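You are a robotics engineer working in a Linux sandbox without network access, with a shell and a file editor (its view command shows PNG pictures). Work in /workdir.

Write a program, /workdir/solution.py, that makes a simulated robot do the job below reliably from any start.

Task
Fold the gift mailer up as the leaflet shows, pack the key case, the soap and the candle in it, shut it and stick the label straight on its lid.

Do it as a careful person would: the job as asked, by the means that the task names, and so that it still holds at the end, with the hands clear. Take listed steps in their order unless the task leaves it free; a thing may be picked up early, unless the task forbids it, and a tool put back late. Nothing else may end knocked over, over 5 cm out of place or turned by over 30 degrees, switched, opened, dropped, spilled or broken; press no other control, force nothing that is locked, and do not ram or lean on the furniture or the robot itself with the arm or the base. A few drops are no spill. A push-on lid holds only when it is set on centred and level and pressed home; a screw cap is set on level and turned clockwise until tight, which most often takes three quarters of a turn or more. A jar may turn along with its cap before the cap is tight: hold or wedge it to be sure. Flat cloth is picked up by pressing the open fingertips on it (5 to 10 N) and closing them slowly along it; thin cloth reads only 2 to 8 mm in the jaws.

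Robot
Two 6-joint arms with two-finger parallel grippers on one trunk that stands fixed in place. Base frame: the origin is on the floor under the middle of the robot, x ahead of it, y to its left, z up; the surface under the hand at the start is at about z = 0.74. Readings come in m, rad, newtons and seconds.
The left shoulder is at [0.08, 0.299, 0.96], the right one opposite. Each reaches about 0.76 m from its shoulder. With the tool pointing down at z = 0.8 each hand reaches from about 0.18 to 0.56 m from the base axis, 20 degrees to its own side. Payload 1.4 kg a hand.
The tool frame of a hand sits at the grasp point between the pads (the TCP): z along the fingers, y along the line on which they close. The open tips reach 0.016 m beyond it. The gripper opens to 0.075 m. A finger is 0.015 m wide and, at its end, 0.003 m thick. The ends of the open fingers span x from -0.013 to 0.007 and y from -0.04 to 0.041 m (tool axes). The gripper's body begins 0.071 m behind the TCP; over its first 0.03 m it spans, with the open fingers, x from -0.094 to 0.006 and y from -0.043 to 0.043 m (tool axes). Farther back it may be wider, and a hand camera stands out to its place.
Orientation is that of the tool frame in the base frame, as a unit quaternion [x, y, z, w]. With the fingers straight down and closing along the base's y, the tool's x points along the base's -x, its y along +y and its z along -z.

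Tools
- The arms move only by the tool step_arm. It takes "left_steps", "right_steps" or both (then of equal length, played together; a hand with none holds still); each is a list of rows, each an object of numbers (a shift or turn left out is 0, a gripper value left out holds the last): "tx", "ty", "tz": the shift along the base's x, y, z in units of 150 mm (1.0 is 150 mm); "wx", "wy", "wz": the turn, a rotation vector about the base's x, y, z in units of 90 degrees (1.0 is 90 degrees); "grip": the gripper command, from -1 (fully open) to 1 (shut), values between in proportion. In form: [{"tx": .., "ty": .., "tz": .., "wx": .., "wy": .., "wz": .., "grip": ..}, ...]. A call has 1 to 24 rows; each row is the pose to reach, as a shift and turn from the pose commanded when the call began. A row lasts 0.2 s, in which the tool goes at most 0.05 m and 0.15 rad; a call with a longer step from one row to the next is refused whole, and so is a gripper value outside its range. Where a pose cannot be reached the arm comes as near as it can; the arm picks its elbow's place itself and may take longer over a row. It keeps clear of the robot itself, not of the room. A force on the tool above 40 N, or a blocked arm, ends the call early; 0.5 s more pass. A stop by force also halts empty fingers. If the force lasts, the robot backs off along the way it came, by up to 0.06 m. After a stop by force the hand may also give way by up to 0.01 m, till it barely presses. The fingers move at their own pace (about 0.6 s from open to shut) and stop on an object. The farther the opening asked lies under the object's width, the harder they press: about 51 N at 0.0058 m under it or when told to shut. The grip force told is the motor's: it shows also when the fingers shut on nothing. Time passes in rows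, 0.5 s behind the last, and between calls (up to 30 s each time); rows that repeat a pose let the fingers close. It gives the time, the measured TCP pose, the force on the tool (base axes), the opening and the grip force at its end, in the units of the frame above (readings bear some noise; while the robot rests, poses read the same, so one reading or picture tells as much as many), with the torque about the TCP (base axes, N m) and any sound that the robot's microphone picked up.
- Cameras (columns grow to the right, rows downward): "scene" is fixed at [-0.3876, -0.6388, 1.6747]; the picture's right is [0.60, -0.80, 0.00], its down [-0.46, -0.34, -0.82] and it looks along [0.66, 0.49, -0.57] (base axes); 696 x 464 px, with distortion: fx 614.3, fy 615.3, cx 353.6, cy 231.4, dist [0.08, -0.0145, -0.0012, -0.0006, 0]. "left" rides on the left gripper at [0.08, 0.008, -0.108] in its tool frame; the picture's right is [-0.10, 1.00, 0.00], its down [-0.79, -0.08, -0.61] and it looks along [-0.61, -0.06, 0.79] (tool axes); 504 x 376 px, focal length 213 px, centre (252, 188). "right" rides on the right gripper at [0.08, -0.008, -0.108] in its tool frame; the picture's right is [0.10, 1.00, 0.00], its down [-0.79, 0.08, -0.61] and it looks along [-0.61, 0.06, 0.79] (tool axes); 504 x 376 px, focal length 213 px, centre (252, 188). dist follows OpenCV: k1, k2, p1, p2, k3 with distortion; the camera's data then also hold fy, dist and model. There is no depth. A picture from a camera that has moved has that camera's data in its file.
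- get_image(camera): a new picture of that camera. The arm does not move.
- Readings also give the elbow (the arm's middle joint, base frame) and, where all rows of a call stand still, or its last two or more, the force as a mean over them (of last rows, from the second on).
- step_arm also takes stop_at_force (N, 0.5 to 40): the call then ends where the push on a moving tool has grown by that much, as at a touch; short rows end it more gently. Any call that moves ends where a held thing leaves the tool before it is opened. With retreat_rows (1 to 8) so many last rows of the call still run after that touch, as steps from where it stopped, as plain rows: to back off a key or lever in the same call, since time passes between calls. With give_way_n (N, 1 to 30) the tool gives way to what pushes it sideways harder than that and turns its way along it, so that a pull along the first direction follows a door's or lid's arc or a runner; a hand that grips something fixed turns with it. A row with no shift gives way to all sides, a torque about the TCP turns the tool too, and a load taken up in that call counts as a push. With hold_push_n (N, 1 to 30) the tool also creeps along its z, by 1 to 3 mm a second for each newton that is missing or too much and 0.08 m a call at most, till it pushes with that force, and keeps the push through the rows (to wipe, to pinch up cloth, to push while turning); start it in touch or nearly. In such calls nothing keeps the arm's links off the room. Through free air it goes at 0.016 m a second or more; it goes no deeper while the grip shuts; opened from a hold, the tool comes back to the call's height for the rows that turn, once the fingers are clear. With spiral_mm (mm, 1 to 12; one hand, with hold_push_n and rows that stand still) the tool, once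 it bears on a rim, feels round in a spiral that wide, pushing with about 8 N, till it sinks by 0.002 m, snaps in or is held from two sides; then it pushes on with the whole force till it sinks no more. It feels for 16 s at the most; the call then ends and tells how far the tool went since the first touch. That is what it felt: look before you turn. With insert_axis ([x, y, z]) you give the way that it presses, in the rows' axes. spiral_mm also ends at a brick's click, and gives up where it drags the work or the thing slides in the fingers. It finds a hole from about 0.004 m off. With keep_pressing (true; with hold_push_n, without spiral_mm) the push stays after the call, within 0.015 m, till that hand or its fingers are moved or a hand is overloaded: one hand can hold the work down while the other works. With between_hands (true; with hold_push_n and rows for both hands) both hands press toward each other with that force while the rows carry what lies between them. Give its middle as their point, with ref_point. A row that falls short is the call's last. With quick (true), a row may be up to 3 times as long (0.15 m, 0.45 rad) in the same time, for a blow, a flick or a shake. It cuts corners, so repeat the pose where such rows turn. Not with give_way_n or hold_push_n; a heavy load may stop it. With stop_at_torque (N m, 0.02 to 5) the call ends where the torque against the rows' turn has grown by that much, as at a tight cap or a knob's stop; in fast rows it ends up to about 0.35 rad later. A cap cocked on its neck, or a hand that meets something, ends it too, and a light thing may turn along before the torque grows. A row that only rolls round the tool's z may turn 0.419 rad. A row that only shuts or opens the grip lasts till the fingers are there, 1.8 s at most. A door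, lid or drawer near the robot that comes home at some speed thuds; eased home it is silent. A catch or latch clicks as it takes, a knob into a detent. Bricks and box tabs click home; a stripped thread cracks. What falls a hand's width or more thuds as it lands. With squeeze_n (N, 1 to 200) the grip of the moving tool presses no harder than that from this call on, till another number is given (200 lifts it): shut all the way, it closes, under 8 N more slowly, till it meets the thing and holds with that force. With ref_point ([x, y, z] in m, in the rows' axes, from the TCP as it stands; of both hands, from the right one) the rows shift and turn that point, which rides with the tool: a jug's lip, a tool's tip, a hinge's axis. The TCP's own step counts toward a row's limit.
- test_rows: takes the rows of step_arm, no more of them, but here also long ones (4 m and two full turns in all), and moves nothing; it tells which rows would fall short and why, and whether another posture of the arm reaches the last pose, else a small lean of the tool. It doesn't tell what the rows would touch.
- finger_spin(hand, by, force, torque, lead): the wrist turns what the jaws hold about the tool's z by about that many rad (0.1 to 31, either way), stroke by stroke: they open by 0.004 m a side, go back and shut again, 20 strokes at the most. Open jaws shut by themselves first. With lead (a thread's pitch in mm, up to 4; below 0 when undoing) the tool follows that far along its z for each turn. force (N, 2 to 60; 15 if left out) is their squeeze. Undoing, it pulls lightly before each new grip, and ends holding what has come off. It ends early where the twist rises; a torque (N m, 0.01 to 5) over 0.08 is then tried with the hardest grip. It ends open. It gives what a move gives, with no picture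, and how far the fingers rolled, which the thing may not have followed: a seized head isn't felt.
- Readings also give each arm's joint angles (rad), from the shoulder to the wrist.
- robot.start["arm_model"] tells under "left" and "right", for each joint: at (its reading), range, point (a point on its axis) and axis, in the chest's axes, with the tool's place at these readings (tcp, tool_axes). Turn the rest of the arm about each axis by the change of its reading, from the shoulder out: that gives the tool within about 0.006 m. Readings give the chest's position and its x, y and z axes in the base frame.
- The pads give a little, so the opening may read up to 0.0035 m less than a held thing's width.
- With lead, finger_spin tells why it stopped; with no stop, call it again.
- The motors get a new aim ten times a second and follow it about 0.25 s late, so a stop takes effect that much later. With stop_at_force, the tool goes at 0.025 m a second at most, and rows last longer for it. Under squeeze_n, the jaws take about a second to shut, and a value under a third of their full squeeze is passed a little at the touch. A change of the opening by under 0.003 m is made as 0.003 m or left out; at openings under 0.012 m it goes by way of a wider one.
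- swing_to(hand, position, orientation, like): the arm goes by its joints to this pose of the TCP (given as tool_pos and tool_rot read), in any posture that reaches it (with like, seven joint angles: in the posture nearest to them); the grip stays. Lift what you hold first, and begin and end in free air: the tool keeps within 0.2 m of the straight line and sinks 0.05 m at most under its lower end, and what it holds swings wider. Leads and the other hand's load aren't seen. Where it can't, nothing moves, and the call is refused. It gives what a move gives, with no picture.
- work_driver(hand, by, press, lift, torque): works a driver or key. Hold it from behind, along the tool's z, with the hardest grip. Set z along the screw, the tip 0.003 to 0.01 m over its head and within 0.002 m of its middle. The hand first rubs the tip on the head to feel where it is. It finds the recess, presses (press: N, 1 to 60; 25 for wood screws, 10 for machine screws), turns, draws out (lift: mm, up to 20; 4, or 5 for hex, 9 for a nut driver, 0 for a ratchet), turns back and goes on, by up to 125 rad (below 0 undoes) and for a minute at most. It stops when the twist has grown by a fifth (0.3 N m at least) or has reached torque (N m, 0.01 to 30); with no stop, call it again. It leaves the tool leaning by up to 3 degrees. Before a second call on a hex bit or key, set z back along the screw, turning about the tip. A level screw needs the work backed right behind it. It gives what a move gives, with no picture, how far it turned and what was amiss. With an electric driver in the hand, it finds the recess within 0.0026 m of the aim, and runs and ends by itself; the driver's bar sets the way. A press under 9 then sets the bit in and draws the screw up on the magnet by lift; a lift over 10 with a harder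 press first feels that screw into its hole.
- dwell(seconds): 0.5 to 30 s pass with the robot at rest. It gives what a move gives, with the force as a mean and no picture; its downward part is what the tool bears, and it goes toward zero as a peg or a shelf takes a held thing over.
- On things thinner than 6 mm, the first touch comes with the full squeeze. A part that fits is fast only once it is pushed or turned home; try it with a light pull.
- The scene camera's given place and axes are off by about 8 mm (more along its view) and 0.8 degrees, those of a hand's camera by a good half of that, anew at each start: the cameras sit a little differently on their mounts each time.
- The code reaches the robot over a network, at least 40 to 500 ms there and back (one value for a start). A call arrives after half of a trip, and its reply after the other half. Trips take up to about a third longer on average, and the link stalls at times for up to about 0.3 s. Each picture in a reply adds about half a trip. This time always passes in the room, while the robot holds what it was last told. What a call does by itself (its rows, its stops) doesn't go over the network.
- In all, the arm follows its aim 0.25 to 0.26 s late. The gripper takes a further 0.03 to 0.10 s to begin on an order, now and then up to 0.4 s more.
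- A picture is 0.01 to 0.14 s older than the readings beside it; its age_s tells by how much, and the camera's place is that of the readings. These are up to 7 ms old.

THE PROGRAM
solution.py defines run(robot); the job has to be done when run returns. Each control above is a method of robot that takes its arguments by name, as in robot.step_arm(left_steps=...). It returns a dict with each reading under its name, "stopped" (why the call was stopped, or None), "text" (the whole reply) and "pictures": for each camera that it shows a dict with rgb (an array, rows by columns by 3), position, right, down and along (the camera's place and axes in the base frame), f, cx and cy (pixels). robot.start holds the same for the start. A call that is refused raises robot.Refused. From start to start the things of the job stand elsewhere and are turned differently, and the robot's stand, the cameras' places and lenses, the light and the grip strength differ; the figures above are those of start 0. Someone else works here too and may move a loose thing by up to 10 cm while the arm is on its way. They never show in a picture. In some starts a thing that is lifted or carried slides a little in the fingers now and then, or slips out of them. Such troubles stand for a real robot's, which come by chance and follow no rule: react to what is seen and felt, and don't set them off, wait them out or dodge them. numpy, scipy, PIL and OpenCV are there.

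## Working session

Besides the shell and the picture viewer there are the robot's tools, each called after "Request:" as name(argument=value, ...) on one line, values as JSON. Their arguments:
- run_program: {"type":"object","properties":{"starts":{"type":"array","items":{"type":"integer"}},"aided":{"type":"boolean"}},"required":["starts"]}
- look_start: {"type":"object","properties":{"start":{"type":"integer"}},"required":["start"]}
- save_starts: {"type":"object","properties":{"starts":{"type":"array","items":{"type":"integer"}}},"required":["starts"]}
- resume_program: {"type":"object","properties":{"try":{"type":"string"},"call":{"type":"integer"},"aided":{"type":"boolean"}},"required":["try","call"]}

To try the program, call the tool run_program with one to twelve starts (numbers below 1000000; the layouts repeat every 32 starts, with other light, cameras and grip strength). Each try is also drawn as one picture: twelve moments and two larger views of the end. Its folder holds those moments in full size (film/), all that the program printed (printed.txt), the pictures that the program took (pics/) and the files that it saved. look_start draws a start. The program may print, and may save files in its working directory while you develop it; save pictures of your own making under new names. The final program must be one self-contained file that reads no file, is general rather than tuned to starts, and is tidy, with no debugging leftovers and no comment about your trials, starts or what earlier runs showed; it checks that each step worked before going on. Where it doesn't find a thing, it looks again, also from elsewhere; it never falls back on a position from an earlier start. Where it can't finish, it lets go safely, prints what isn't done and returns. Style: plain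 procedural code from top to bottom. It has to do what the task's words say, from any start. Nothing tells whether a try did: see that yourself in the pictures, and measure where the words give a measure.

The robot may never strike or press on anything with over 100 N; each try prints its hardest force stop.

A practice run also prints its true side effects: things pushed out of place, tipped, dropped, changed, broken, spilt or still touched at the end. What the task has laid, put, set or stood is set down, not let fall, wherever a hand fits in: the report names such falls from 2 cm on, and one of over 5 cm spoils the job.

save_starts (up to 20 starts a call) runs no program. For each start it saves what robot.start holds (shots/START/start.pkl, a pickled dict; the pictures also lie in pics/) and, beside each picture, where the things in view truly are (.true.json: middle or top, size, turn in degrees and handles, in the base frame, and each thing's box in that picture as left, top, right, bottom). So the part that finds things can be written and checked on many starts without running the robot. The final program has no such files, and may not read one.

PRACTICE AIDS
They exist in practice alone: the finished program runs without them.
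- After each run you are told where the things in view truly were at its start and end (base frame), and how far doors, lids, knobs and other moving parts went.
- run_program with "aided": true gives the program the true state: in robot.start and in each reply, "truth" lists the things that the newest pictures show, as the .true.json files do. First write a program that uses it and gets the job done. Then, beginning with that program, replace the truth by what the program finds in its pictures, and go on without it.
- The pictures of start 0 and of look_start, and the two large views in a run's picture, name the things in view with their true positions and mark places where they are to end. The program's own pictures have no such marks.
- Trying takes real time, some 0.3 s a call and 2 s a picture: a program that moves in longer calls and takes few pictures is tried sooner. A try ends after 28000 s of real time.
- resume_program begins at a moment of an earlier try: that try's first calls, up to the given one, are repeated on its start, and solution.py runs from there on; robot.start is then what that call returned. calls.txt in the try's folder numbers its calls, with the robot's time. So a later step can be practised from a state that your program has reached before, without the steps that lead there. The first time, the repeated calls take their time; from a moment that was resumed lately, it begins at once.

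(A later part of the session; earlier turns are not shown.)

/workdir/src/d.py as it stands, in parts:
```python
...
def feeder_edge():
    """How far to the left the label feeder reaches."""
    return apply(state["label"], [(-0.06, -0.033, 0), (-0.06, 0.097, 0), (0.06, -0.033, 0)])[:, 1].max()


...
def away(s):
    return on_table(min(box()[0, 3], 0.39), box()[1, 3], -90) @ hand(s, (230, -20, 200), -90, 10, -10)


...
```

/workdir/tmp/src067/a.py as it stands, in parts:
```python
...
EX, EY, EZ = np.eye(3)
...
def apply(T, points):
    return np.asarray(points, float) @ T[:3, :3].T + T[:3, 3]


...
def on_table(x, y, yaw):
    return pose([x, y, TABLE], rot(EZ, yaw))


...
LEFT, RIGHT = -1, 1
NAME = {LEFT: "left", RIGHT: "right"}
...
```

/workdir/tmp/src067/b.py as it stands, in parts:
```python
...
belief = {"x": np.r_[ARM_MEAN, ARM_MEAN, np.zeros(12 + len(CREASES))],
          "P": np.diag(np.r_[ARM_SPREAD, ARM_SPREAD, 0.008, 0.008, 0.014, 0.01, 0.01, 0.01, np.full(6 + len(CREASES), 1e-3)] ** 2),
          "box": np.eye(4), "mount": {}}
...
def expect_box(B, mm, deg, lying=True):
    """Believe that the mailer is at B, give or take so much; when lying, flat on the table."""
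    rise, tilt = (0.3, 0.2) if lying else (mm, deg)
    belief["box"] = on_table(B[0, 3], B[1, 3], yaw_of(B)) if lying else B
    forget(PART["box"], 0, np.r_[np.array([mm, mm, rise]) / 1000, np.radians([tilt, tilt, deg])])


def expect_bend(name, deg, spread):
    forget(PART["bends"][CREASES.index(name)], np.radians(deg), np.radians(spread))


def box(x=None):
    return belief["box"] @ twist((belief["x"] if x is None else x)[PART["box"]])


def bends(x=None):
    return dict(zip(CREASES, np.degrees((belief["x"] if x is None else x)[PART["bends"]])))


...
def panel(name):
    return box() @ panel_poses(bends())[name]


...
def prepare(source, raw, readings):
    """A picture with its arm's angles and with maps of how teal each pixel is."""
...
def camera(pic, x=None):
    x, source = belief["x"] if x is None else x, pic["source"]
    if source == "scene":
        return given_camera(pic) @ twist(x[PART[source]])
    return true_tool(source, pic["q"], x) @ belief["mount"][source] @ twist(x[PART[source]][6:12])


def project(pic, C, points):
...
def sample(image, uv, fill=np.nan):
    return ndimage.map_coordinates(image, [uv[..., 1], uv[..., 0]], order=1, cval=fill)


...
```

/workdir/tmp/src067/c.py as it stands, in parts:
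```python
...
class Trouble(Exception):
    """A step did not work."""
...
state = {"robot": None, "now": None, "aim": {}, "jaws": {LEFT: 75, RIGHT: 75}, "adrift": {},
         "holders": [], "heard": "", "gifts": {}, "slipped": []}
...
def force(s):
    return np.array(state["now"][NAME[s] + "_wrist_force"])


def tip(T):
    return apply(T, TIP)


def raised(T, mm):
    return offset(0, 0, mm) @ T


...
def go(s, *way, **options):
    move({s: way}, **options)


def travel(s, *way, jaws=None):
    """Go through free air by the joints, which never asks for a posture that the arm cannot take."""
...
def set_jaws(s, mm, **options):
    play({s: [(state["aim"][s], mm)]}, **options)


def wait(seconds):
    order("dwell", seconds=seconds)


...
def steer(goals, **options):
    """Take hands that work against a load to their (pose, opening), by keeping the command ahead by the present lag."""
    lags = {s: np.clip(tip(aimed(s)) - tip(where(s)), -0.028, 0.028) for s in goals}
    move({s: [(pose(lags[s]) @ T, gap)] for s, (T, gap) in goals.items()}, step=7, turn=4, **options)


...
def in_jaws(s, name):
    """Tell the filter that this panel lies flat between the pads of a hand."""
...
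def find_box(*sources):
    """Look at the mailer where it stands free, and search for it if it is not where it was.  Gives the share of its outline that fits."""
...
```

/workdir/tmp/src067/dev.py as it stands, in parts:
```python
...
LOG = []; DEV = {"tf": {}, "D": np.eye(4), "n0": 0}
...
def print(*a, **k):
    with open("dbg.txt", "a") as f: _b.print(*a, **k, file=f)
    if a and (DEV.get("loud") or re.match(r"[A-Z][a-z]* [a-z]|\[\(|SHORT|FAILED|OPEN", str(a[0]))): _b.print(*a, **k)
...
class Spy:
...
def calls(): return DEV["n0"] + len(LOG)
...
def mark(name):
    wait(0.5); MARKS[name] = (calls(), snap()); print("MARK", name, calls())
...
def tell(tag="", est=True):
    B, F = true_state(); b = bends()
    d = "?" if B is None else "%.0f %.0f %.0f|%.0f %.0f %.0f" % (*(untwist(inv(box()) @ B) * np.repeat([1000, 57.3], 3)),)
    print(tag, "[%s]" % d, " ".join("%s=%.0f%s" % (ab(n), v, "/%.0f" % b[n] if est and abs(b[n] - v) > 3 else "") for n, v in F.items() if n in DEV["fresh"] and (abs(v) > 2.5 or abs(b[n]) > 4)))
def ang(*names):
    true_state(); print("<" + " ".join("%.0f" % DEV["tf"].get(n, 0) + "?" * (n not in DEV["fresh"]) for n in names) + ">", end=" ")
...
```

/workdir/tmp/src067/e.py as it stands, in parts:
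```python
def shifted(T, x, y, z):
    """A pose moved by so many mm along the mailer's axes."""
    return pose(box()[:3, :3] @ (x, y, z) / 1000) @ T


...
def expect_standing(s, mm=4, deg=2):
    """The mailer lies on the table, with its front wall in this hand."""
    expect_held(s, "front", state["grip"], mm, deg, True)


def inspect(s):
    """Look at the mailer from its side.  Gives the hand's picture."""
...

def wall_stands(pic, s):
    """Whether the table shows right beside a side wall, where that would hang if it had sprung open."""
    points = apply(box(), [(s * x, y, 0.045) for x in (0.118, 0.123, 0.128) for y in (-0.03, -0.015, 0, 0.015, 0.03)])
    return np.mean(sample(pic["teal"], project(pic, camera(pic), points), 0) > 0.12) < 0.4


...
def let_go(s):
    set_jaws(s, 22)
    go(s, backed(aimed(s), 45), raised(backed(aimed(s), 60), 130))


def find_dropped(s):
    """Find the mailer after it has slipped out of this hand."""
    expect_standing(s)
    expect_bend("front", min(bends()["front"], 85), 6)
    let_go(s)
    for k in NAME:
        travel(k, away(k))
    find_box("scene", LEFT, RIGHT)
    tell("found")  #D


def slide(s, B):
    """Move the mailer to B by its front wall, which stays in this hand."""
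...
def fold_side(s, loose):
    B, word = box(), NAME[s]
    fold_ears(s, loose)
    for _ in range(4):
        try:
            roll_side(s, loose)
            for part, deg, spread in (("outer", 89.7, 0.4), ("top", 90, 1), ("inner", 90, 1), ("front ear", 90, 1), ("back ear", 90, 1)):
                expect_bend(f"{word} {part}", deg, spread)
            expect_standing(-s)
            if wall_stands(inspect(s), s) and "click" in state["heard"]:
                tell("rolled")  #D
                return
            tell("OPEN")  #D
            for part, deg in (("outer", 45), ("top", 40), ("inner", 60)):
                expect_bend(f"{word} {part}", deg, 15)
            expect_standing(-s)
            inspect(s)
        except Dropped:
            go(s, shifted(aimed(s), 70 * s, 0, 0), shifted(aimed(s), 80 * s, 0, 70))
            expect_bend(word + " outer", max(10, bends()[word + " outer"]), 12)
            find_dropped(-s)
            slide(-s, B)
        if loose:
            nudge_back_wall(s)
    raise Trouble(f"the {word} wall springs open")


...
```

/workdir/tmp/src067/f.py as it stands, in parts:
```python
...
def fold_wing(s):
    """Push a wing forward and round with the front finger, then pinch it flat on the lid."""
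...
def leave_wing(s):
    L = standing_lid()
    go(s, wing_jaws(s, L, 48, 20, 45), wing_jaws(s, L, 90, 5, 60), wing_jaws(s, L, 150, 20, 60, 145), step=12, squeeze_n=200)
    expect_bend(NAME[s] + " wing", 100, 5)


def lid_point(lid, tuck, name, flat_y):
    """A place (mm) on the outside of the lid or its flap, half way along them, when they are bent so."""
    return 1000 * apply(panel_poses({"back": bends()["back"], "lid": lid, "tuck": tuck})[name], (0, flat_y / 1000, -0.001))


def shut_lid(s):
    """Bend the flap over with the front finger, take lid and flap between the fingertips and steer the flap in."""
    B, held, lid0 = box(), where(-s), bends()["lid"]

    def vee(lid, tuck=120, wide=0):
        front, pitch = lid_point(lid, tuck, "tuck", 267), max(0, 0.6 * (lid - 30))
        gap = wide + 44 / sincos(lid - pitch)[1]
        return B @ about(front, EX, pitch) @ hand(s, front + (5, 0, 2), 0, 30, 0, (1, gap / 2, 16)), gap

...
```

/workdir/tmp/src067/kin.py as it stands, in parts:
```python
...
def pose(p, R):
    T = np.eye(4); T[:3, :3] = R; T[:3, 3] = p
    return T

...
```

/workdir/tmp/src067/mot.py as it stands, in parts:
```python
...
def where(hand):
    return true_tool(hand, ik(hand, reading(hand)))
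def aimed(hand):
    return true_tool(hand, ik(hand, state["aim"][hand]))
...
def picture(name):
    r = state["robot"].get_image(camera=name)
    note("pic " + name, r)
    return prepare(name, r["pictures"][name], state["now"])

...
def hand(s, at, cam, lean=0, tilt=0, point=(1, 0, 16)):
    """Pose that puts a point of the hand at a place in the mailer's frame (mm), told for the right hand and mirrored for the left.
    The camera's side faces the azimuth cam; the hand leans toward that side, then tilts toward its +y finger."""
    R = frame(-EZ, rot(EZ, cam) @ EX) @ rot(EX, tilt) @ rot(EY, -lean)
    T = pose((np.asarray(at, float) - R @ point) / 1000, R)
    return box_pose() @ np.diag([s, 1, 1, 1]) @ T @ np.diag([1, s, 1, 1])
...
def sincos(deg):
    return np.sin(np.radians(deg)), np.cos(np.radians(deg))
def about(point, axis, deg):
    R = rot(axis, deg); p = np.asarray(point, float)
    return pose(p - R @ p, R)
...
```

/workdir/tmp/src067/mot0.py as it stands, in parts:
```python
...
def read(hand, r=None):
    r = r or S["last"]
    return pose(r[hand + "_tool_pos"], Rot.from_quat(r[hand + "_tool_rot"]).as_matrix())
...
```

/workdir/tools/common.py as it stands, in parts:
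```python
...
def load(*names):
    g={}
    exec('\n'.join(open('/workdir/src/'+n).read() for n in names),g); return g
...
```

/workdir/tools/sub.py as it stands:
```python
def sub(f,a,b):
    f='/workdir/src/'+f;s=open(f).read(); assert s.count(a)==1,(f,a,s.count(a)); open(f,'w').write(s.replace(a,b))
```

```bash
cd /workdir && cat tmp/s14.py; python3 tools/tb.py 067_start169 - 436 465 fr ba lid tu 2>&1 | cut -c1-170 | tail -32; grep -hE "^<90 " runs/06[4-7]_start*/dbg.txt | grep shut | cut -c1-130
```

```text
import sys; sys.path.insert(0,'/workdir/tools')
from common import *
import builtins
g=load('a.py','b.py','c.py','d.py','dev.py');globals().update({k:v for k,v in g.items() if not k.startswith('__')});print=builtins.print
np.set_printoptions(precision=0,suppress=True)
L,M,n0=pickle.load(open(f'/workdir/runs/{sys.argv[1]}/log.pkl','rb'))
n,(st,b,dv)=M['wings'];belief.update(b);DEV.update(dv)
for i in range(n+8,n+30):
    r=L[i][1];state['now']=r;DEV['truth']=r.get('truth',[]);T,F=true_state()
    print(i+1,T is not None and (1000*T[:3,3],Rotation.from_matrix(T[:3,:3]).as_euler('ZYX',degrees=True)),'lid %.0f'%F['lid'],'L',1000*tip(where(LEFT)),force(LEFT),'R',1000*tip(where(RIGHT)),force(RIGHT))
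436 st 0.336 0.028 0|-86 0 -0  fr=90 ba=90 lid=0 tu=81 L[  1.  33. 185.]64 R[ 58.  51. 127.]5
437 st 0.336 0.028 0|-87 -0 -0  fr=90 ba=90 lid=-0 tu=94 L[ -0.  29. 172.]64 R[ 58.  51. 127.]5
438 st 0.336 0.028 1|-87 -0 0  fr=90? ba=90 lid=-0 tu=106 L[ -1.  33. 161.]64 R[ 58.  52. 127.]5
439 st 0.339 0.029 1|-88 -1 0  fr=90? ba=90 lid=0 tu=115 L[ -1.  37. 152.]64 R[ 58.  52. 127.]5
440 st 0.343 0.029 0|-88 -0 -0  fr=90? ba=90 lid=2 tu=115 L[ -1.  28. 152.]46 R[ 58.  50. 127.]5
441 st 0.345 0.029 0|-88 -0 -0  fr=90? ba=90 lid=3 tu=115 L[ -1.  27. 151.]45 R[155.  47. 145.]60
442 st 0.345 0.029 0|-88 -0 -0  fr=90? ba=90 lid=3 tu=115 L[ -1.  27. 151.]45 R[149.  79.  96.]0
443 st 0.345 0.030 0|-89 0 -0  fr=90 ba=90 lid=3 tu=115 L[ -1.  28. 151.]45 R[38. 58. 23.]0
444 st 0.345 0.029 0|-89 0 -0  fr=90 ba=90 lid=15 tu=115 L[ -0.  12. 141.]45 R[38. 58. 22.]0
445 st 0.345 0.029 -0|-89 0 -0  fr=90 ba=90 lid=24 tu=115 L[  1.   4. 131.]45 R[38. 58. 22.]0
446 st 0.345 0.029 -0|-89 0 -0  fr=90 ba=91 lid=33 tu=115 L[  1.  -4. 119.]49 R[39. 58. 22.]0
447 st 0.345 0.029 -0|-89 0 0  fr=90 ba=91 lid=43 tu=115 L[  1. -10. 106.]53 R[38. 58. 22.]0
448 st 0.345 0.029 -0|-89 0 -0  fr=90 ba=91 lid=51 tu=115 L[  1. -12.  96.]56 R[38. 58. 23.]0
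449 st 0.345 0.029 -0|-88 -0 -0  fr=90 ba=91 lid=54 tu=115 L[  1. -13.  89.]60 R[38. 58. 23.]0
450 st 0.344 0.029 -0|-88 0 0  fr=90 ba=91 lid=58 tu=115 L[  2. -15.  85.]60 R[39. 57. 22.]0
451 st 0.342 0.029 -0|-88 0 -0  fr=90 ba=91 lid=60 tu=115 L[  1. -17.  81.]61 R[40. 58. 22.]0
452 st 0.333 0.029 -0|-87 0 -0  fr=89 ba=91 lid=50 tu=90 L[  1. -21. 102.]73 R[41. 66. 22.]0
453 st 0.333 0.029 -0|-88 0 -0  fr=89 ba=91 lid=61 tu=77 L[  1. -27.  95.]73 R[40. 66. 22.]0
454 st 0.333 0.029 -0|-87 -0 -0  fr=89 ba=91 lid=75 tu=68 L[  1. -31.  85.]73 R[40. 66. 22.]0
455 st 0.333 0.029 -0|-88 -0 -0  fr=91 ba=91 lid=85 tu=58 L[  1. -32.  76.]73 R[40. 66. 23.]0
456 st 0.333 0.029 -0|-88 -0 -0  fr=91 ba=91 lid=86 tu=51 L[  0. -32.  74.]72 R[40. 66. 23.]0
457 dw 0.333 0.029 -0|-88 -0 -0  fr=91 ba=91 lid=86 tu=47 L[  0. -32.  74.]72 R[40. 66. 23.]0
458 st 0.334 0.029 -0|-88 0 -0  fr=91 ba=91 lid=53 tu=57 L[ -1. -36. 137.]73 R[40. 66. 23.]0
459 st 0.333 0.029 -0|-88 0 -0  fr=91 ba=91 lid=53 tu=57 L[ -1. -35. 137.]73 R[131.  91. 135.]0
460 st 0.333 0.029 -0|-87 0 0  fr=91? ba=91? lid=53? tu=57 L[-225.   -2.  201.]73 R[233. -22. 202.]75
465 dw 0.333 0.029 -0|-87 0 0  fr=91? ba=91? lid=53 tu=57 L[-225.   -2.  201.]73 R[233. -22. 202.]75
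<90 2 115> <45 115 103 104> <59 115 103 103> <64 109 102 103> <59 108> <92 88> shut [-2 -11 0|-0 -0 0] tu=88 rw=103 fr=89 ba=91 lo
<90 2 115> <44 115 103 104> <56 115 103 103> <66 108 103 103> <61 108> <92 88> shut [2 0 -0|-1 0 0] li=92 tu=88 ri=87 rw=103 ro=90
<90 2 115> <44 115 103 104> <56 115 103 103> <64 111 103 103> <59 108> <92 88> shut [-3 -2 0|-0 0 0] li=98/90 lt=81/88 ri=88 ro=90
<90 3 115> <46 115 103 105> <55 115 102 103> <67 109 102 103> <61 108> <92 88> shut [1 -2 -0|-0 0 0] li=88 lo=90 lt=91 li=92 lw=10
<90 2 115> <42 115 103 105> <56 115 103 104> <62 111 103 103> <58 108> <92 88> shut [-1 0 0|-0 0 -0] li=93/90 ri=88 ro=90 rt=92 lb
<90 4 115> <44 115 103 103> <56 115 102 103> <64 112 102 103> <58 108> <92 88> shut [1 1 0|-0 0 0] li=91 lo=90 lt=88 ri=89 ro=90 r
<90 2 115> <41 115 103 104> <56 115 103 103> <64 111 103 103> <59 108> <92 88> shut [0 2 0|0 -0 -0] fr=89 li=96/90 lo=90 lt=83/90 
<90 2 115> <43 115 103 104> <54 115 103 103> <66 107 103 103> <60 108> <92 88> shut [-5 4 0|-0 -0 0] li=88 li=92 lw=103 lo=90 lt=9
<90 2 115> <43 114 103 103> <60 108 103 103> <66 106 103 103> <62 107> <92 88> shut [-2 4 0|-0 0 0] lfe=90 ri=87/90 fr=89 li=87 lo
<90 2 115> <44 115 103 104> <61 111 103 103> <68 106 102 103> <64 106> <92 88> shut [1 1 -0|-0 0 -0] li=88 lo=90 lt=91 li=92 lw=10
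<90 3 115> <43 114 103 103> <59 111 103 103> <66 107 103 103> <62 107> <92 88> shut [2 2 0|-0 0 -0] fr=89 lo=90 ri=87/90 ro=90 rt=
<90 2 115> <44 115 103 104> <59 114 103 103> <66 111 103 103> <59 108> <92 88> shut [-1 -2 0|-1 -0 -0] li=89 lo=90 lt=91 li=92 ro=
<90 3 115> <41 115 103 104> <58 112 102 103> <64 109 102 103> <58 108> <88 91> shut [1 -0 0|-0 0 -0] li=89 ri=87/90 rw=103 ro=90 r
<90 2 115> <43 115 103 104> <58 115 103 104> <65 111 103 103> <59 108> <92 88> shut [-3 0 0|-0 0 0] li=88 lo=90 lt=91 ri=98/90 rw=
<90 3 115> <44 115 103 104> <58 115 103 104> <64 113 103 103> <40 106> HEARD thud, thud NOFIT 434 NOFIT 434 NOFIT 434 NOFIT 434 St
<90 4 115> <43 115 103 104> <59 113 103 103> <66 109 103 103> <60 108> <92 88> shut [-2 1 0|-0 0 -0] fr=89 li=88 lo=90 lt=91 ri=88
<90 3 115> <43 115 103 103> <56 113 103 103> <65 108 103 103> <60 108> <92 88> shut [-0 5 0|-0 0 0] li=87 ri=87/90 fr=89 ba=91 lo=
<90 2 115> <41 115 103 103> <60 109 103 103> <67 106 103 103> <61 108> <92 88> shut [-2 4 -0|-1 0 0] li=92 tu=88 rw=103 li=88 lw=1
<90 2 115> <42 115 103 103> <55 115 103 103> <64 110 103 103> <58 108> <92 88> shut [?] fr=89 ba=91 lo=90 ri=86/90 ro=90 rt=93/90 
<90 2 115> <48 111 103 103> <58 111 103 103> <67 107 103 103> <62 107> <92 88> shut [?] fr=89 ba=91 li=92 tu=88 li=87 lw=103 lo=90
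<90 2 115> <42 115 103 103> <56 108 102 103> <64 107 102 103> <60 108> <92 88> shut [2 4 -0|-0 0 -0] lw=102 ba=91 li=92 tu=88 li=8
<90 3 115> <42 115 103 104> <59 113 103 103> <66 109 103 103> <61 107> <92 88> shut [-2 -1 0|-0 0 0] ri=87 ro=90 rt=92 fr=89 lfe=9
<90 2 115> <43 115 103 104> <58 115 103 103> <65 110 103 103> <59 108> <92 88> shut [-3 -6 0|-0 -0 -0] li=87/90 rw=103 ba=91 li=92
<90 3 115> <48 110 103 103> <58 112 102 103> <64 108 102 103> <60 108> <92 88> shut [0 -0 0|-0 -0 -0] li=88 lo=90 lt=91 fr=89 rfe=
<90 3 115> <42 115 103 104> <56 115 103 103> <63 111 103 103> <59 108> <91 89> shut [2 -0 0|-1 0 0] li=91 ri=87/90 rw=103 ro=90 rt
<90 2 115> <43 115 103 104> <54 115 103 103> <60 115 103 103> <50 90> <86 51> shut [-2 -3 -0|0 -0 0] lo=90 lt=92 ri=87 ro=90 rt=92
<90 3 115> <41 115 103 104> <54 115 103 103> <64 112 102 103> <59 108> <92 88> shut [-3 1 0|-0 -0 -0] li=87 lt=92 ri=87 ro=90 rt=9
<90 -1 115> <50 115 103 104> <62 113 103 103> <68 110 103 103> <63 107> <92 88> shut [1 5 -0|-0 0 -0] lbe=90 li=88 lo=90 lt=91 fr=
<90 4 115> <42 115 103 103> <58 111 103 103> <66 106 103 103> <61 108> <92 88> shut [1 -0 -0|-0 -0 0] lfe=90 li=87 lo=90 lt=92/89 
```

```bash
cd /workdir && tail -3 runs/067_start165/dbg.txt | cut -c1-200; python3 tools/tb.py 067_start165 - 270 304 fr 2>&1 | cut -c1-170 | head -36;  python3 tools/tb.py 067_start176 - 326 336 fr 2>&1 | cut -c1-170
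```

```text
found [-4 11 -0|2 0 -0] lbe=90 lfe=90 li=85/90 lo=90 lt=94/90
Stopped because the front wall could not be gripped.  Not done: folding the mailer, packing the gifts, shutting the lid, sticking the label on.
[('fold_box', 1417), ('fold_side', 1400), ('slide', 1366), ('take_front', 1343)] 304
270 st 0.430 0.070 -0|-93 0 0  fr=87 L[ -12. -102.   52.]22 R[292.  -7. 142.]0
271 st 0.430 0.070 -0|-93 0 0  fr=87 L[ -50. -108.  227.]22 R[293.  -8. 142.]0
272 st 0.430 0.070 -0|-94 1 0  fr=87? L[-198.  -70.  203.]22 R[293.  -3. 142.]0
273 st 0.430 0.070 -0|-94 1 -0  fr=87? L[-199.  -70.  202.]22 R[261. -41. 201.]0
277 st 0.430 0.070 0|-93 -0 0  fr=87 L[-91. -83.  92.]26 R[260. -47. 200.]0
278 st 0.430 0.070 0|-93 -0 0  fr=87 L[-49. -73.  48.]26 R[260. -48. 199.]0
279 st 0.431 0.070 0|-94 -0 -0  fr=87 L[-49. -73.  48.]26 R[260. -47. 200.]0
280 st 0.431 0.070 0|-94 -0 -0  fr=87 L[-48. -72.  48.]0 R[260. -47. 200.]0
281 st 0.431 0.070 0|-94 -0 -0  fr=87 L[-49. -72.  47.]22 R[260. -47. 200.]0
282 st 0.431 0.070 -0|-94 -1 -0  fr=87 L[-89. -85. 220.]22 R[259. -50. 200.]0
283 st 0.431 0.070 -0|-94 -0 0  fr=87? L[-224.  -72.  201.]22 R[260. -48. 200.]0
286 st 0.431 0.070 0|-94 -0 0  fr=87 L[-92. -77.  92.]26 R[260. -46. 200.]0
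287 st 0.451 0.040 -0|-94 0 -0  fr=91 L[-71. -68.  65.]26 R[231. -67. 200.]0
288 st 0.452 0.039 -0|-94 0 0  fr=90 L[ -83. -102.   39.]26 R[232. -66. 200.]0
289 st 0.452 0.039 -0|-94 0 0  fr=90 L[-83. -97.  42.]26 R[232. -66. 200.]0
290 st 0.452 0.039 -0|-94 0 0  fr=90 L[-83. -96.  41.]0 R[232. -66. 200.]0
291 st 0.452 0.039 -0|-94 0 0  fr=90 L[-83. -96.  41.]22 R[232. -66. 200.]0
292 st 0.452 0.039 -0|-94 -0 0  fr=90? L[-122. -111.  212.]22 R[231. -68. 200.]0
293 st 0.452 0.039 0|-94 -0 0  fr=90? L[-254.  -97.  201.]22 R[232. -69. 198.]0
296 st 0.452 0.039 -0|-94 0 0  fr=90 L[-93. -77.  93.]26 R[232. -67. 200.]0
297 st 0.455 0.037 -0|-95 0 -0  fr=90 L[-52. -70.  50.]26 R[231. -67. 200.]0
298 st 0.455 0.037 0|-95 0 0  fr=90 L[-53. -70.  48.]26 R[231. -67. 200.]0
299 st 0.455 0.037 0|-95 0 0  fr=90 L[-53. -71.  47.]0 R[231. -67. 200.]0
300 st 0.455 0.037 0|-95 0 0  fr=90 L[-53. -71.  47.]22 R[231. -67. 200.]0
301 st 0.455 0.037 -0|-95 -0 0  fr=90 L[-92. -84. 218.]22 R[231. -68. 200.]0
302 st 0.455 0.037 -0|-95 -0 0  fr=90? L[-227.  -97.  201.]22 R[231. -69. 199.]0
327 st 0.439 0.109 0|-89 0 0  fr=90 L[-90. -68.  93.]26 R[298. -75. 199.]0
328 st 0.446 0.096 -0|-89 0 0  fr=89 L[-61. -59.  54.]26 R[283. -84. 199.]0
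329 st 0.446 0.096 0|-89 -0 0  fr=88 L[-62. -59.  52.]26 R[283. -84. 199.]0
330 st 0.445 0.096 1|-89 1 0  fr=88 L[-62. -60.  52.]26 R[284. -80. 199.]0
331 st 0.447 0.095 15|-91 15 1  fr=88 L[-59. -52.  53.]2 R[288. -23. 193.]0
332 st 0.387 0.029 14|-86 16 0  fr=88 L[-58. -54.  53.]2 R[217.  15. 187.]0
333 st 0.388 0.029 14|-86 16 0  fr=88 L[-58. -54.  53.]2 R[216.   9. 189.]0
336 st 0.445 0.040 109|-85 6 -0  fr=88 L[-59. -51.  55.]2 R[255. -16. -21.]0
```

```bash
cd /workdir && cat > tmp/s16.py <<'E'
import sys,glob; sys.path.insert(0,'/workdir/tools')
from common import *
import builtins
g=load('a.py','b.py','c.py','d.py','dev.py');globals().update({k:v for k,v in g.items() if not k.startswith('__')});print=builtins.print
for run in sorted(glob.glob('/workdir/runs/06[567]_start*')):
    L,M,n0=pickle.load(open(run+'/log.pkl','rb'))
    if 'shut' not in M: continue
    n,(st,b,dv)=M['shut'];belief.update(b)
    k=[i for i in range(n-6,n) if L[i][0]=='get_image'][-4:]
    last=[L[i][1] for i in range(k[0]) if 'time' in L[i][1]][-1]
    out=[]
    for i in k[2:]:
        s=-1 if L[i][2]=='left' else 1
        pic=prepare(s,L[i][1]['pictures'][L[i][2]],last)
        for z in (76,80,84,90,100):
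            P=np.array([(-90*s,y,z) for y in (-40,-30,-20,-10)])/1000
            out.append('%d'%np.sum(sample(pic["teal"],project(pic,camera(pic),apply(box(),P)),0)>0.12))
        out.append('|')
    print(run[-12:],' '.join(out),['%.2f'%L[i][3][1] for i in k[:2]])
E
python3 tmp/s16.py
```

```text
Traceback (most recent call last):
  File "/workdir/tmp/s16.py", line 19, in <module>
    print(run[-12:],' '.join(out),['%.2f'%L[i][3][1] for i in k[:2]])
                                          ~~~~~~~^^^
TypeError: 'NoneType' object is not subscriptable
```

```bash
cd /workdir && sed -i "s/\['%.2f'%L\[i\]\[3\]\[1\] for i in k\[:2\]\]/['%.2f'%L[i][3][1] for i in k[:2] if L[i][3]]/" tmp/s16.py && python3 tmp/s16.py
```

```text
065_start101 0 0 0 0 0 | 0 0 0 0 0 | ['0.98']
065_start102 0 0 0 0 0 | 0 0 0 0 0 | ['0.97']
065_start107 0 0 0 0 0 | 0 0 0 0 0 | ['0.98']
065_start109 0 0 0 0 0 | 0 0 0 0 0 | ['0.98']
065_start113 0 0 0 0 0 | 0 0 0 0 0 | ['0.98']
065_start115 0 0 0 0 0 | 0 0 0 0 0 | ['0.95']
065_start124 0 0 0 0 0 | 0 0 0 0 0 | ['0.97']
065_start126 0 0 0 0 0 | 0 0 0 0 0 | ['0.96']
066_start128 0 0 0 0 0 | 0 0 0 0 0 | ['0.95']
066_start131 0 0 0 0 0 | 0 0 0 0 0 | ['0.98']
066_start134 0 0 0 0 0 | 0 0 0 0 0 | ['0.96']
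066_start139 0 0 0 0 0 | 0 0 0 0 0 | ['0.99']
066_start140 0 0 0 0 0 | 0 0 0 0 0 | ['0.97']
066_start145 0 0 0 0 0 | 0 0 0 0 0 | ['0.96']
066_start146 0 0 0 0 0 | 0 0 0 0 0 | ['0.97']
066_start154 0 0 0 0 0 | 0 0 0 0 0 | ['0.93']
066_start155 0 0 0 0 0 | 0 0 0 0 0 | ['0.98']
066_start157 0 0 0 0 0 | 0 0 0 0 0 | ['0.95']
066_start159 0 0 0 0 0 | 0 0 0 0 0 | ['0.98']
067_start168  []
067_start169  []
067_start170  []
067_start173  []
067_start176  []
```

```bash
cd /workdir && sed -i "s/belief.update(b)$/belief.update(b); n-=n0/; s#06\[567\]_start\*#067_start*#" tmp/s16.py && python3 tmp/s16.py
```

```text
067_start168 0 0 0 0 0 | 0 0 0 0 0 | ['0.95']
067_start169 4 4 4 4 4 | 4 4 4 3 2 | ['0.70']
067_start170 0 0 0 0 0 | 0 0 0 0 0 | ['0.98']
067_start173 0 0 0 0 0 | 0 0 0 0 0 | ['0.99']
067_start176 0 0 0 0 0 | 0 0 0 0 0 | ['0.95']
```

```bash
cd /workdir && python3 - <<'E'
import sys; sys.path.insert(0,'tools')
from sub import sub
sub('e.py','''def wall_stands(pic, s):
    """Whether the table shows right beside a side wall, where that would hang if it had sprung open."""
    points = apply(box(), [(s * x, y, 0.045) for x in (0.118, 0.123, 0.128) for y in (-0.03, -0.015, 0, 0.015, 0.03)])
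    return np.mean(sample(pic["teal"], project(pic, camera(pic), points), 0) > 0.12) < 0.4
''','''def shows_card(pic, places):
    uv = project(pic, camera(pic), apply(box(), np.array(places) / 1000))
    return np.mean(sample(pic["teal"], uv, 0) > 0.12) > 0.4


def wall_stands(pic, s):
    """Whether the table shows right beside a side wall, where that would hang if it had sprung open."""
    return not shows_card(pic, [(s * x, y, 45) for x in (118, 123, 128) for y in (-30, -15, 0, 15, 30)])
''')
sub('e.py','''    expect_standing(s)
    expect_bend("front", min(bends()["front"], 85), 6)
    let_go(s)
    for k in NAME:
        travel(k, away(k))
    find_box("scene", LEFT, RIGHT)
''','''    expect_box(pose(tip(where(s)) - tip(panel("front") @ state["grip"])) @ box(), 8, 4)
    let_go(s)
    for k in NAME:
        travel(k, away(k))
    if find_box(LEFT, RIGHT) < 0.7:
        raise Trouble("the mailer has fallen over")
''')
sub('e.py','''            expect_bend(word + " outer", max(10, bends()[word + " outer"]), 12)
''','''            expect_bend(word + " outer", bends()[word + " outer"], 10)
''')
s=open('src/f.py').read()
i=s.index('def shut_lid(s):')
s=s[:i]+'''def vee(s, B, lid, tuck=120, wide=0):
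    """The hand with its front fingertip on the flap and its rear one on the lid, or so many mm off it."""
    front, pitch = lid_point(lid, tuck, "tuck", 267), max(0, 0.6 * (lid - 30))
    gap = min(75, wide + 44 / sincos(lid - pitch)[1])
    return B @ about(front, EX, pitch) @ hand(s, front + (5, 0, 2), 0, 30, 0, (1, gap / 2, 16)), gap


def bend_flap(s):
    """Bend the lid's flap over with the front finger, while the other hand holds the lid by its wing."""
    B, held, lid = box(), where(-s), bends()["lid"]
    set_jaws(-s, 0, squeeze_n=200)
    go(s, shifted(aimed(s), 30 * s, 0, 50))
    travel(s, shifted(vee(s, B, lid, 0, 20)[0], 150 * s, 28, 5), jaws=64)
    go(s, shifted(vee(s, B, lid, 0, 20)[0], 0, 28, 0), vee(s, B, lid, 0, 20))
    for tuck, yields in ((15, 3), (30, 5), (45, 6), (60, 6), (75, 5), (90, 4), (105, 2), (120, 0)):
        steer({s: vee(s, B, lid + yields, tuck, 20), -s: (held, 0)})
    steer({s: vee(s, B, lid), -s: (held, 0)})
    ang("back", "lid", "tuck")  #D
    leave_wing(-s)


def shut_lid(s, ajar):
    """Steer the flap in between the fingertips and press the lid down, with a finger of the other hand behind the mailer."""
    B = box()

    def press(lid, gap=75):
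        return B @ hand(s, lid_point(lid, 0, "lid", 175) + (5, 0, 2), 0, 30, 0, (1, -gap / 2, 16)), gap
    stop = B @ hand(-s, (35, 53, 25), -90, -8, -50, (6, 0, 16))
    travel(-s, shifted(stop, -110 * s, 25, 70), jaws=0)
    go(-s, shifted(stop, -50 * s, 25, 15), shifted(stop, 0, 20, 0), stop)
    if ajar:
        travel(s, shifted(vee(s, B, 50, 45, 20)[0], 0, -20, 50), jaws=75)
        go(s, shifted(vee(s, B, 50, 45, 20)[0], 0, -20, 0))
        for lid, tuck in ((50, 50), (48, 65), (45, 80), (42, 95), (40, 110), (40, 120)):
            steer({s: vee(s, B, lid, tuck, 20)})
        ang("lid", "tuck")  #D
    for lid in (10, 20, 30, 40, 48, 55, 60, 64)[3 * ajar:]:
        if DEV.get("miss") and not ajar and lid > 40: continue  #D
        steer({s: vee(s, B, lid, min(120, 174 - lid))})
        if lid in (40, 55, 64): ang("lid", "tuck", "left wing", "right wing")  #D
        if np.linalg.norm(force(s)) > 25:
            raise Trouble("the lid jams")
    if DEV.get("miss") and not ajar: go(s, press(45), step=5, turn=4)  #D
    for lid, gap in ((65, 56), (72, 75)):
        steer({s: press(lid, gap)})
        ang("lid", "tuck")  #D
    for lid in (82, 92, 97):
        go(s, press(lid), step=5, turn=4)
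        if np.linalg.norm(force(s)) > 22:
            break
    ang("lid", "tuck")  #D
    wait(5)
    go(s, raised(aimed(s), 70))
    go(-s, shifted(stop, 0, 20, 0), shifted(stop, -50 * s, 25, 15), shifted(stop, -90 * s, 25, 110))


def lid_gapes(pic, s):
    """Whether card shows above the mailer's far side, where the table is to be seen over a shut lid."""
    return shows_card(pic, [(-90 * s, y, z) for y in (-40, -30, -20, -10) for z in (78, 84)])


def shut_box():
    find_box("scene", RIGHT)
    y = max(0.02, feeder_edge() + 0.25)
    slide(LEFT, on_table(max(0.34, state["edge"] + 0.04), y, -90 + 130 * y))
    fold_wing(RIGHT)
    let_go(LEFT)
    expect_box(box(), 6, 4)
    expect_bend("lid", bends()["lid"], 4)
    expect_bend("right wing", 172, 1)
    in_jaws(RIGHT, "lid")
    inspect(LEFT)
    tell("pinched")  #D
    fold_wing(LEFT)
    wait(8)
    leave_wing(LEFT)
    mark("wings")  #D
    bend_flap(LEFT)
    for attempt in range(3):
        shut_lid(LEFT, attempt > 0)
        for name, deg, spread in (("front", 89.5, 0.5), ("back", 90.5, 0.7), ("lid", 90.5, 0.7), ("tuck", 90, 1),
                                  ("left wing", 103, 1), ("right wing", 103, 1)):
            expect_bend(name, deg, spread)
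        move({s: [(away(s), 75)] for s in NAME})
        pics = {s: picture(s) for s in NAME}
        if all(lid_gapes(pics[s], s) for s in NAME):
            expect_bend("lid", 53, 6)
            expect_bend("tuck", 57, 8)
        find_box(LEFT, RIGHT)
        tell("shut"); mark("shut")  #D
        if not all(wall_stands(pics[s], s) for s in NAME):
            raise Trouble("a side wall has sprung open")
        if not any(lid_gapes(pics[s], s) for s in NAME):
            return
    raise Trouble("the lid springs open")
'''
open('src/f.py','w').write(s)
E
cat > src/pdrop.py <<'E'
_run = run
def drop(s):
    r = state["robot"].r
    r.step_arm(**{NAME[s] + "_steps": [{"grip": 0.7}]}); r.step_arm(**{NAME[s] + "_steps": [{"grip": 1.0}]})
    LOG.extend([["x", {}, None, None]] * 2)
    print("INJECTED", DEV["kind"], calls())
_move = move
def move(ways, *a, **k):
    import sys
    f = sys._getframe(1)
    if f.f_code.co_name == "go": f = f.f_back
    name = f.f_code.co_name
    _move(ways, *a, **k)
    DEV.setdefault("cnt", {}); n = DEV["cnt"][name] = DEV["cnt"].get(name, 0) + 1
    if name == "roll_side" and not f.f_locals["loose"]:
        n = DEV["cnt"]["rr"] = DEV["cnt"].get("rr", 0) + 1; name = "rr"
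    for kind in DEV["kind"]:
        if (name, n) == kind:
            drop(state["holders"][0])
@guarded
def run(robot):
    k = int(robot.start["pictures"]["scene"]["rgb"].astype(int).sum()) % 3
    DEV["kind"] = [[("rr", 1)], [("rr", 2)], []][k]; DEV["miss"] = k > 0
    print("kind", k)
    _run(Spy(robot))
E
tools/b.sh && python3 tools/dry.py 31 12 6 2>&1 | tail -20; tools/b.sh pdrop.py; rm -rf tmp/src068; cp -r src tmp/src068
```

```text
built
318 EXC 0.00 KeyError('source') [6, 12, 31] 3 | x, source = belief["x"] if x is None else x, pic["source"]
1050 card feeder 7.68  [6] 1 | if not find_blank("scene", -s, s):
1053 card feeder 7.68  [6] 1 | look(s)
1299 1 feeder 17.62  [12] 1 | move({s: [jaws(200, 40, 50, 22, 0, 40), jaws(192, 56, 50, 26, 0, 22), 
1326 hands 21.00 rail/j5 [6, 31] 2 | feel_down(s, 24, 15)
1464 1 slack 0.05 J6:0.05  [6] 1 | go(s, wing_jaws(s, L, 48, 20, 45), wing_jaws(s, L, 90, 5, 60), wing_ja
dry done
built
```

```bash
cd /workdir; ls; wc -l src/*.py solution.py; cat tools/b.sh
```

```text
__pycache__
dbg.txt
pics
runs
shots
solution.py
src
start0
tmp
tools
   223 src/a.py
   301 src/b.py
    27 src/box.py
   232 src/c.py
   172 src/calib.py
   421 src/d.py
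    81 src/dev.py
   245 src/e.py
   145 src/f.py
   205 src/g.py
   177 src/h.py
    24 src/i.py
    68 src/kin.py
   122 src/mot.py
   102 src/mot0.py
     4 src/p.py
    17 src/p1.py
    20 src/p2.py
    15 src/p3.py
    25 src/pdrop.py
     1 src/saved.py
    86 src/vis0.py
  2080 solution.py
  4793 total
#!/bin/bash
# build solution.py for development: parts + dev + saved + probe
cd /workdir/src; cat a.py b.py c.py d.py $(ls e.py f.py g.py h.py i.py 2>/dev/null) dev.py saved.py ${1:-p.py} > ../solution.py; cd ..; python3 -m py_compile solution.py && echo built
```

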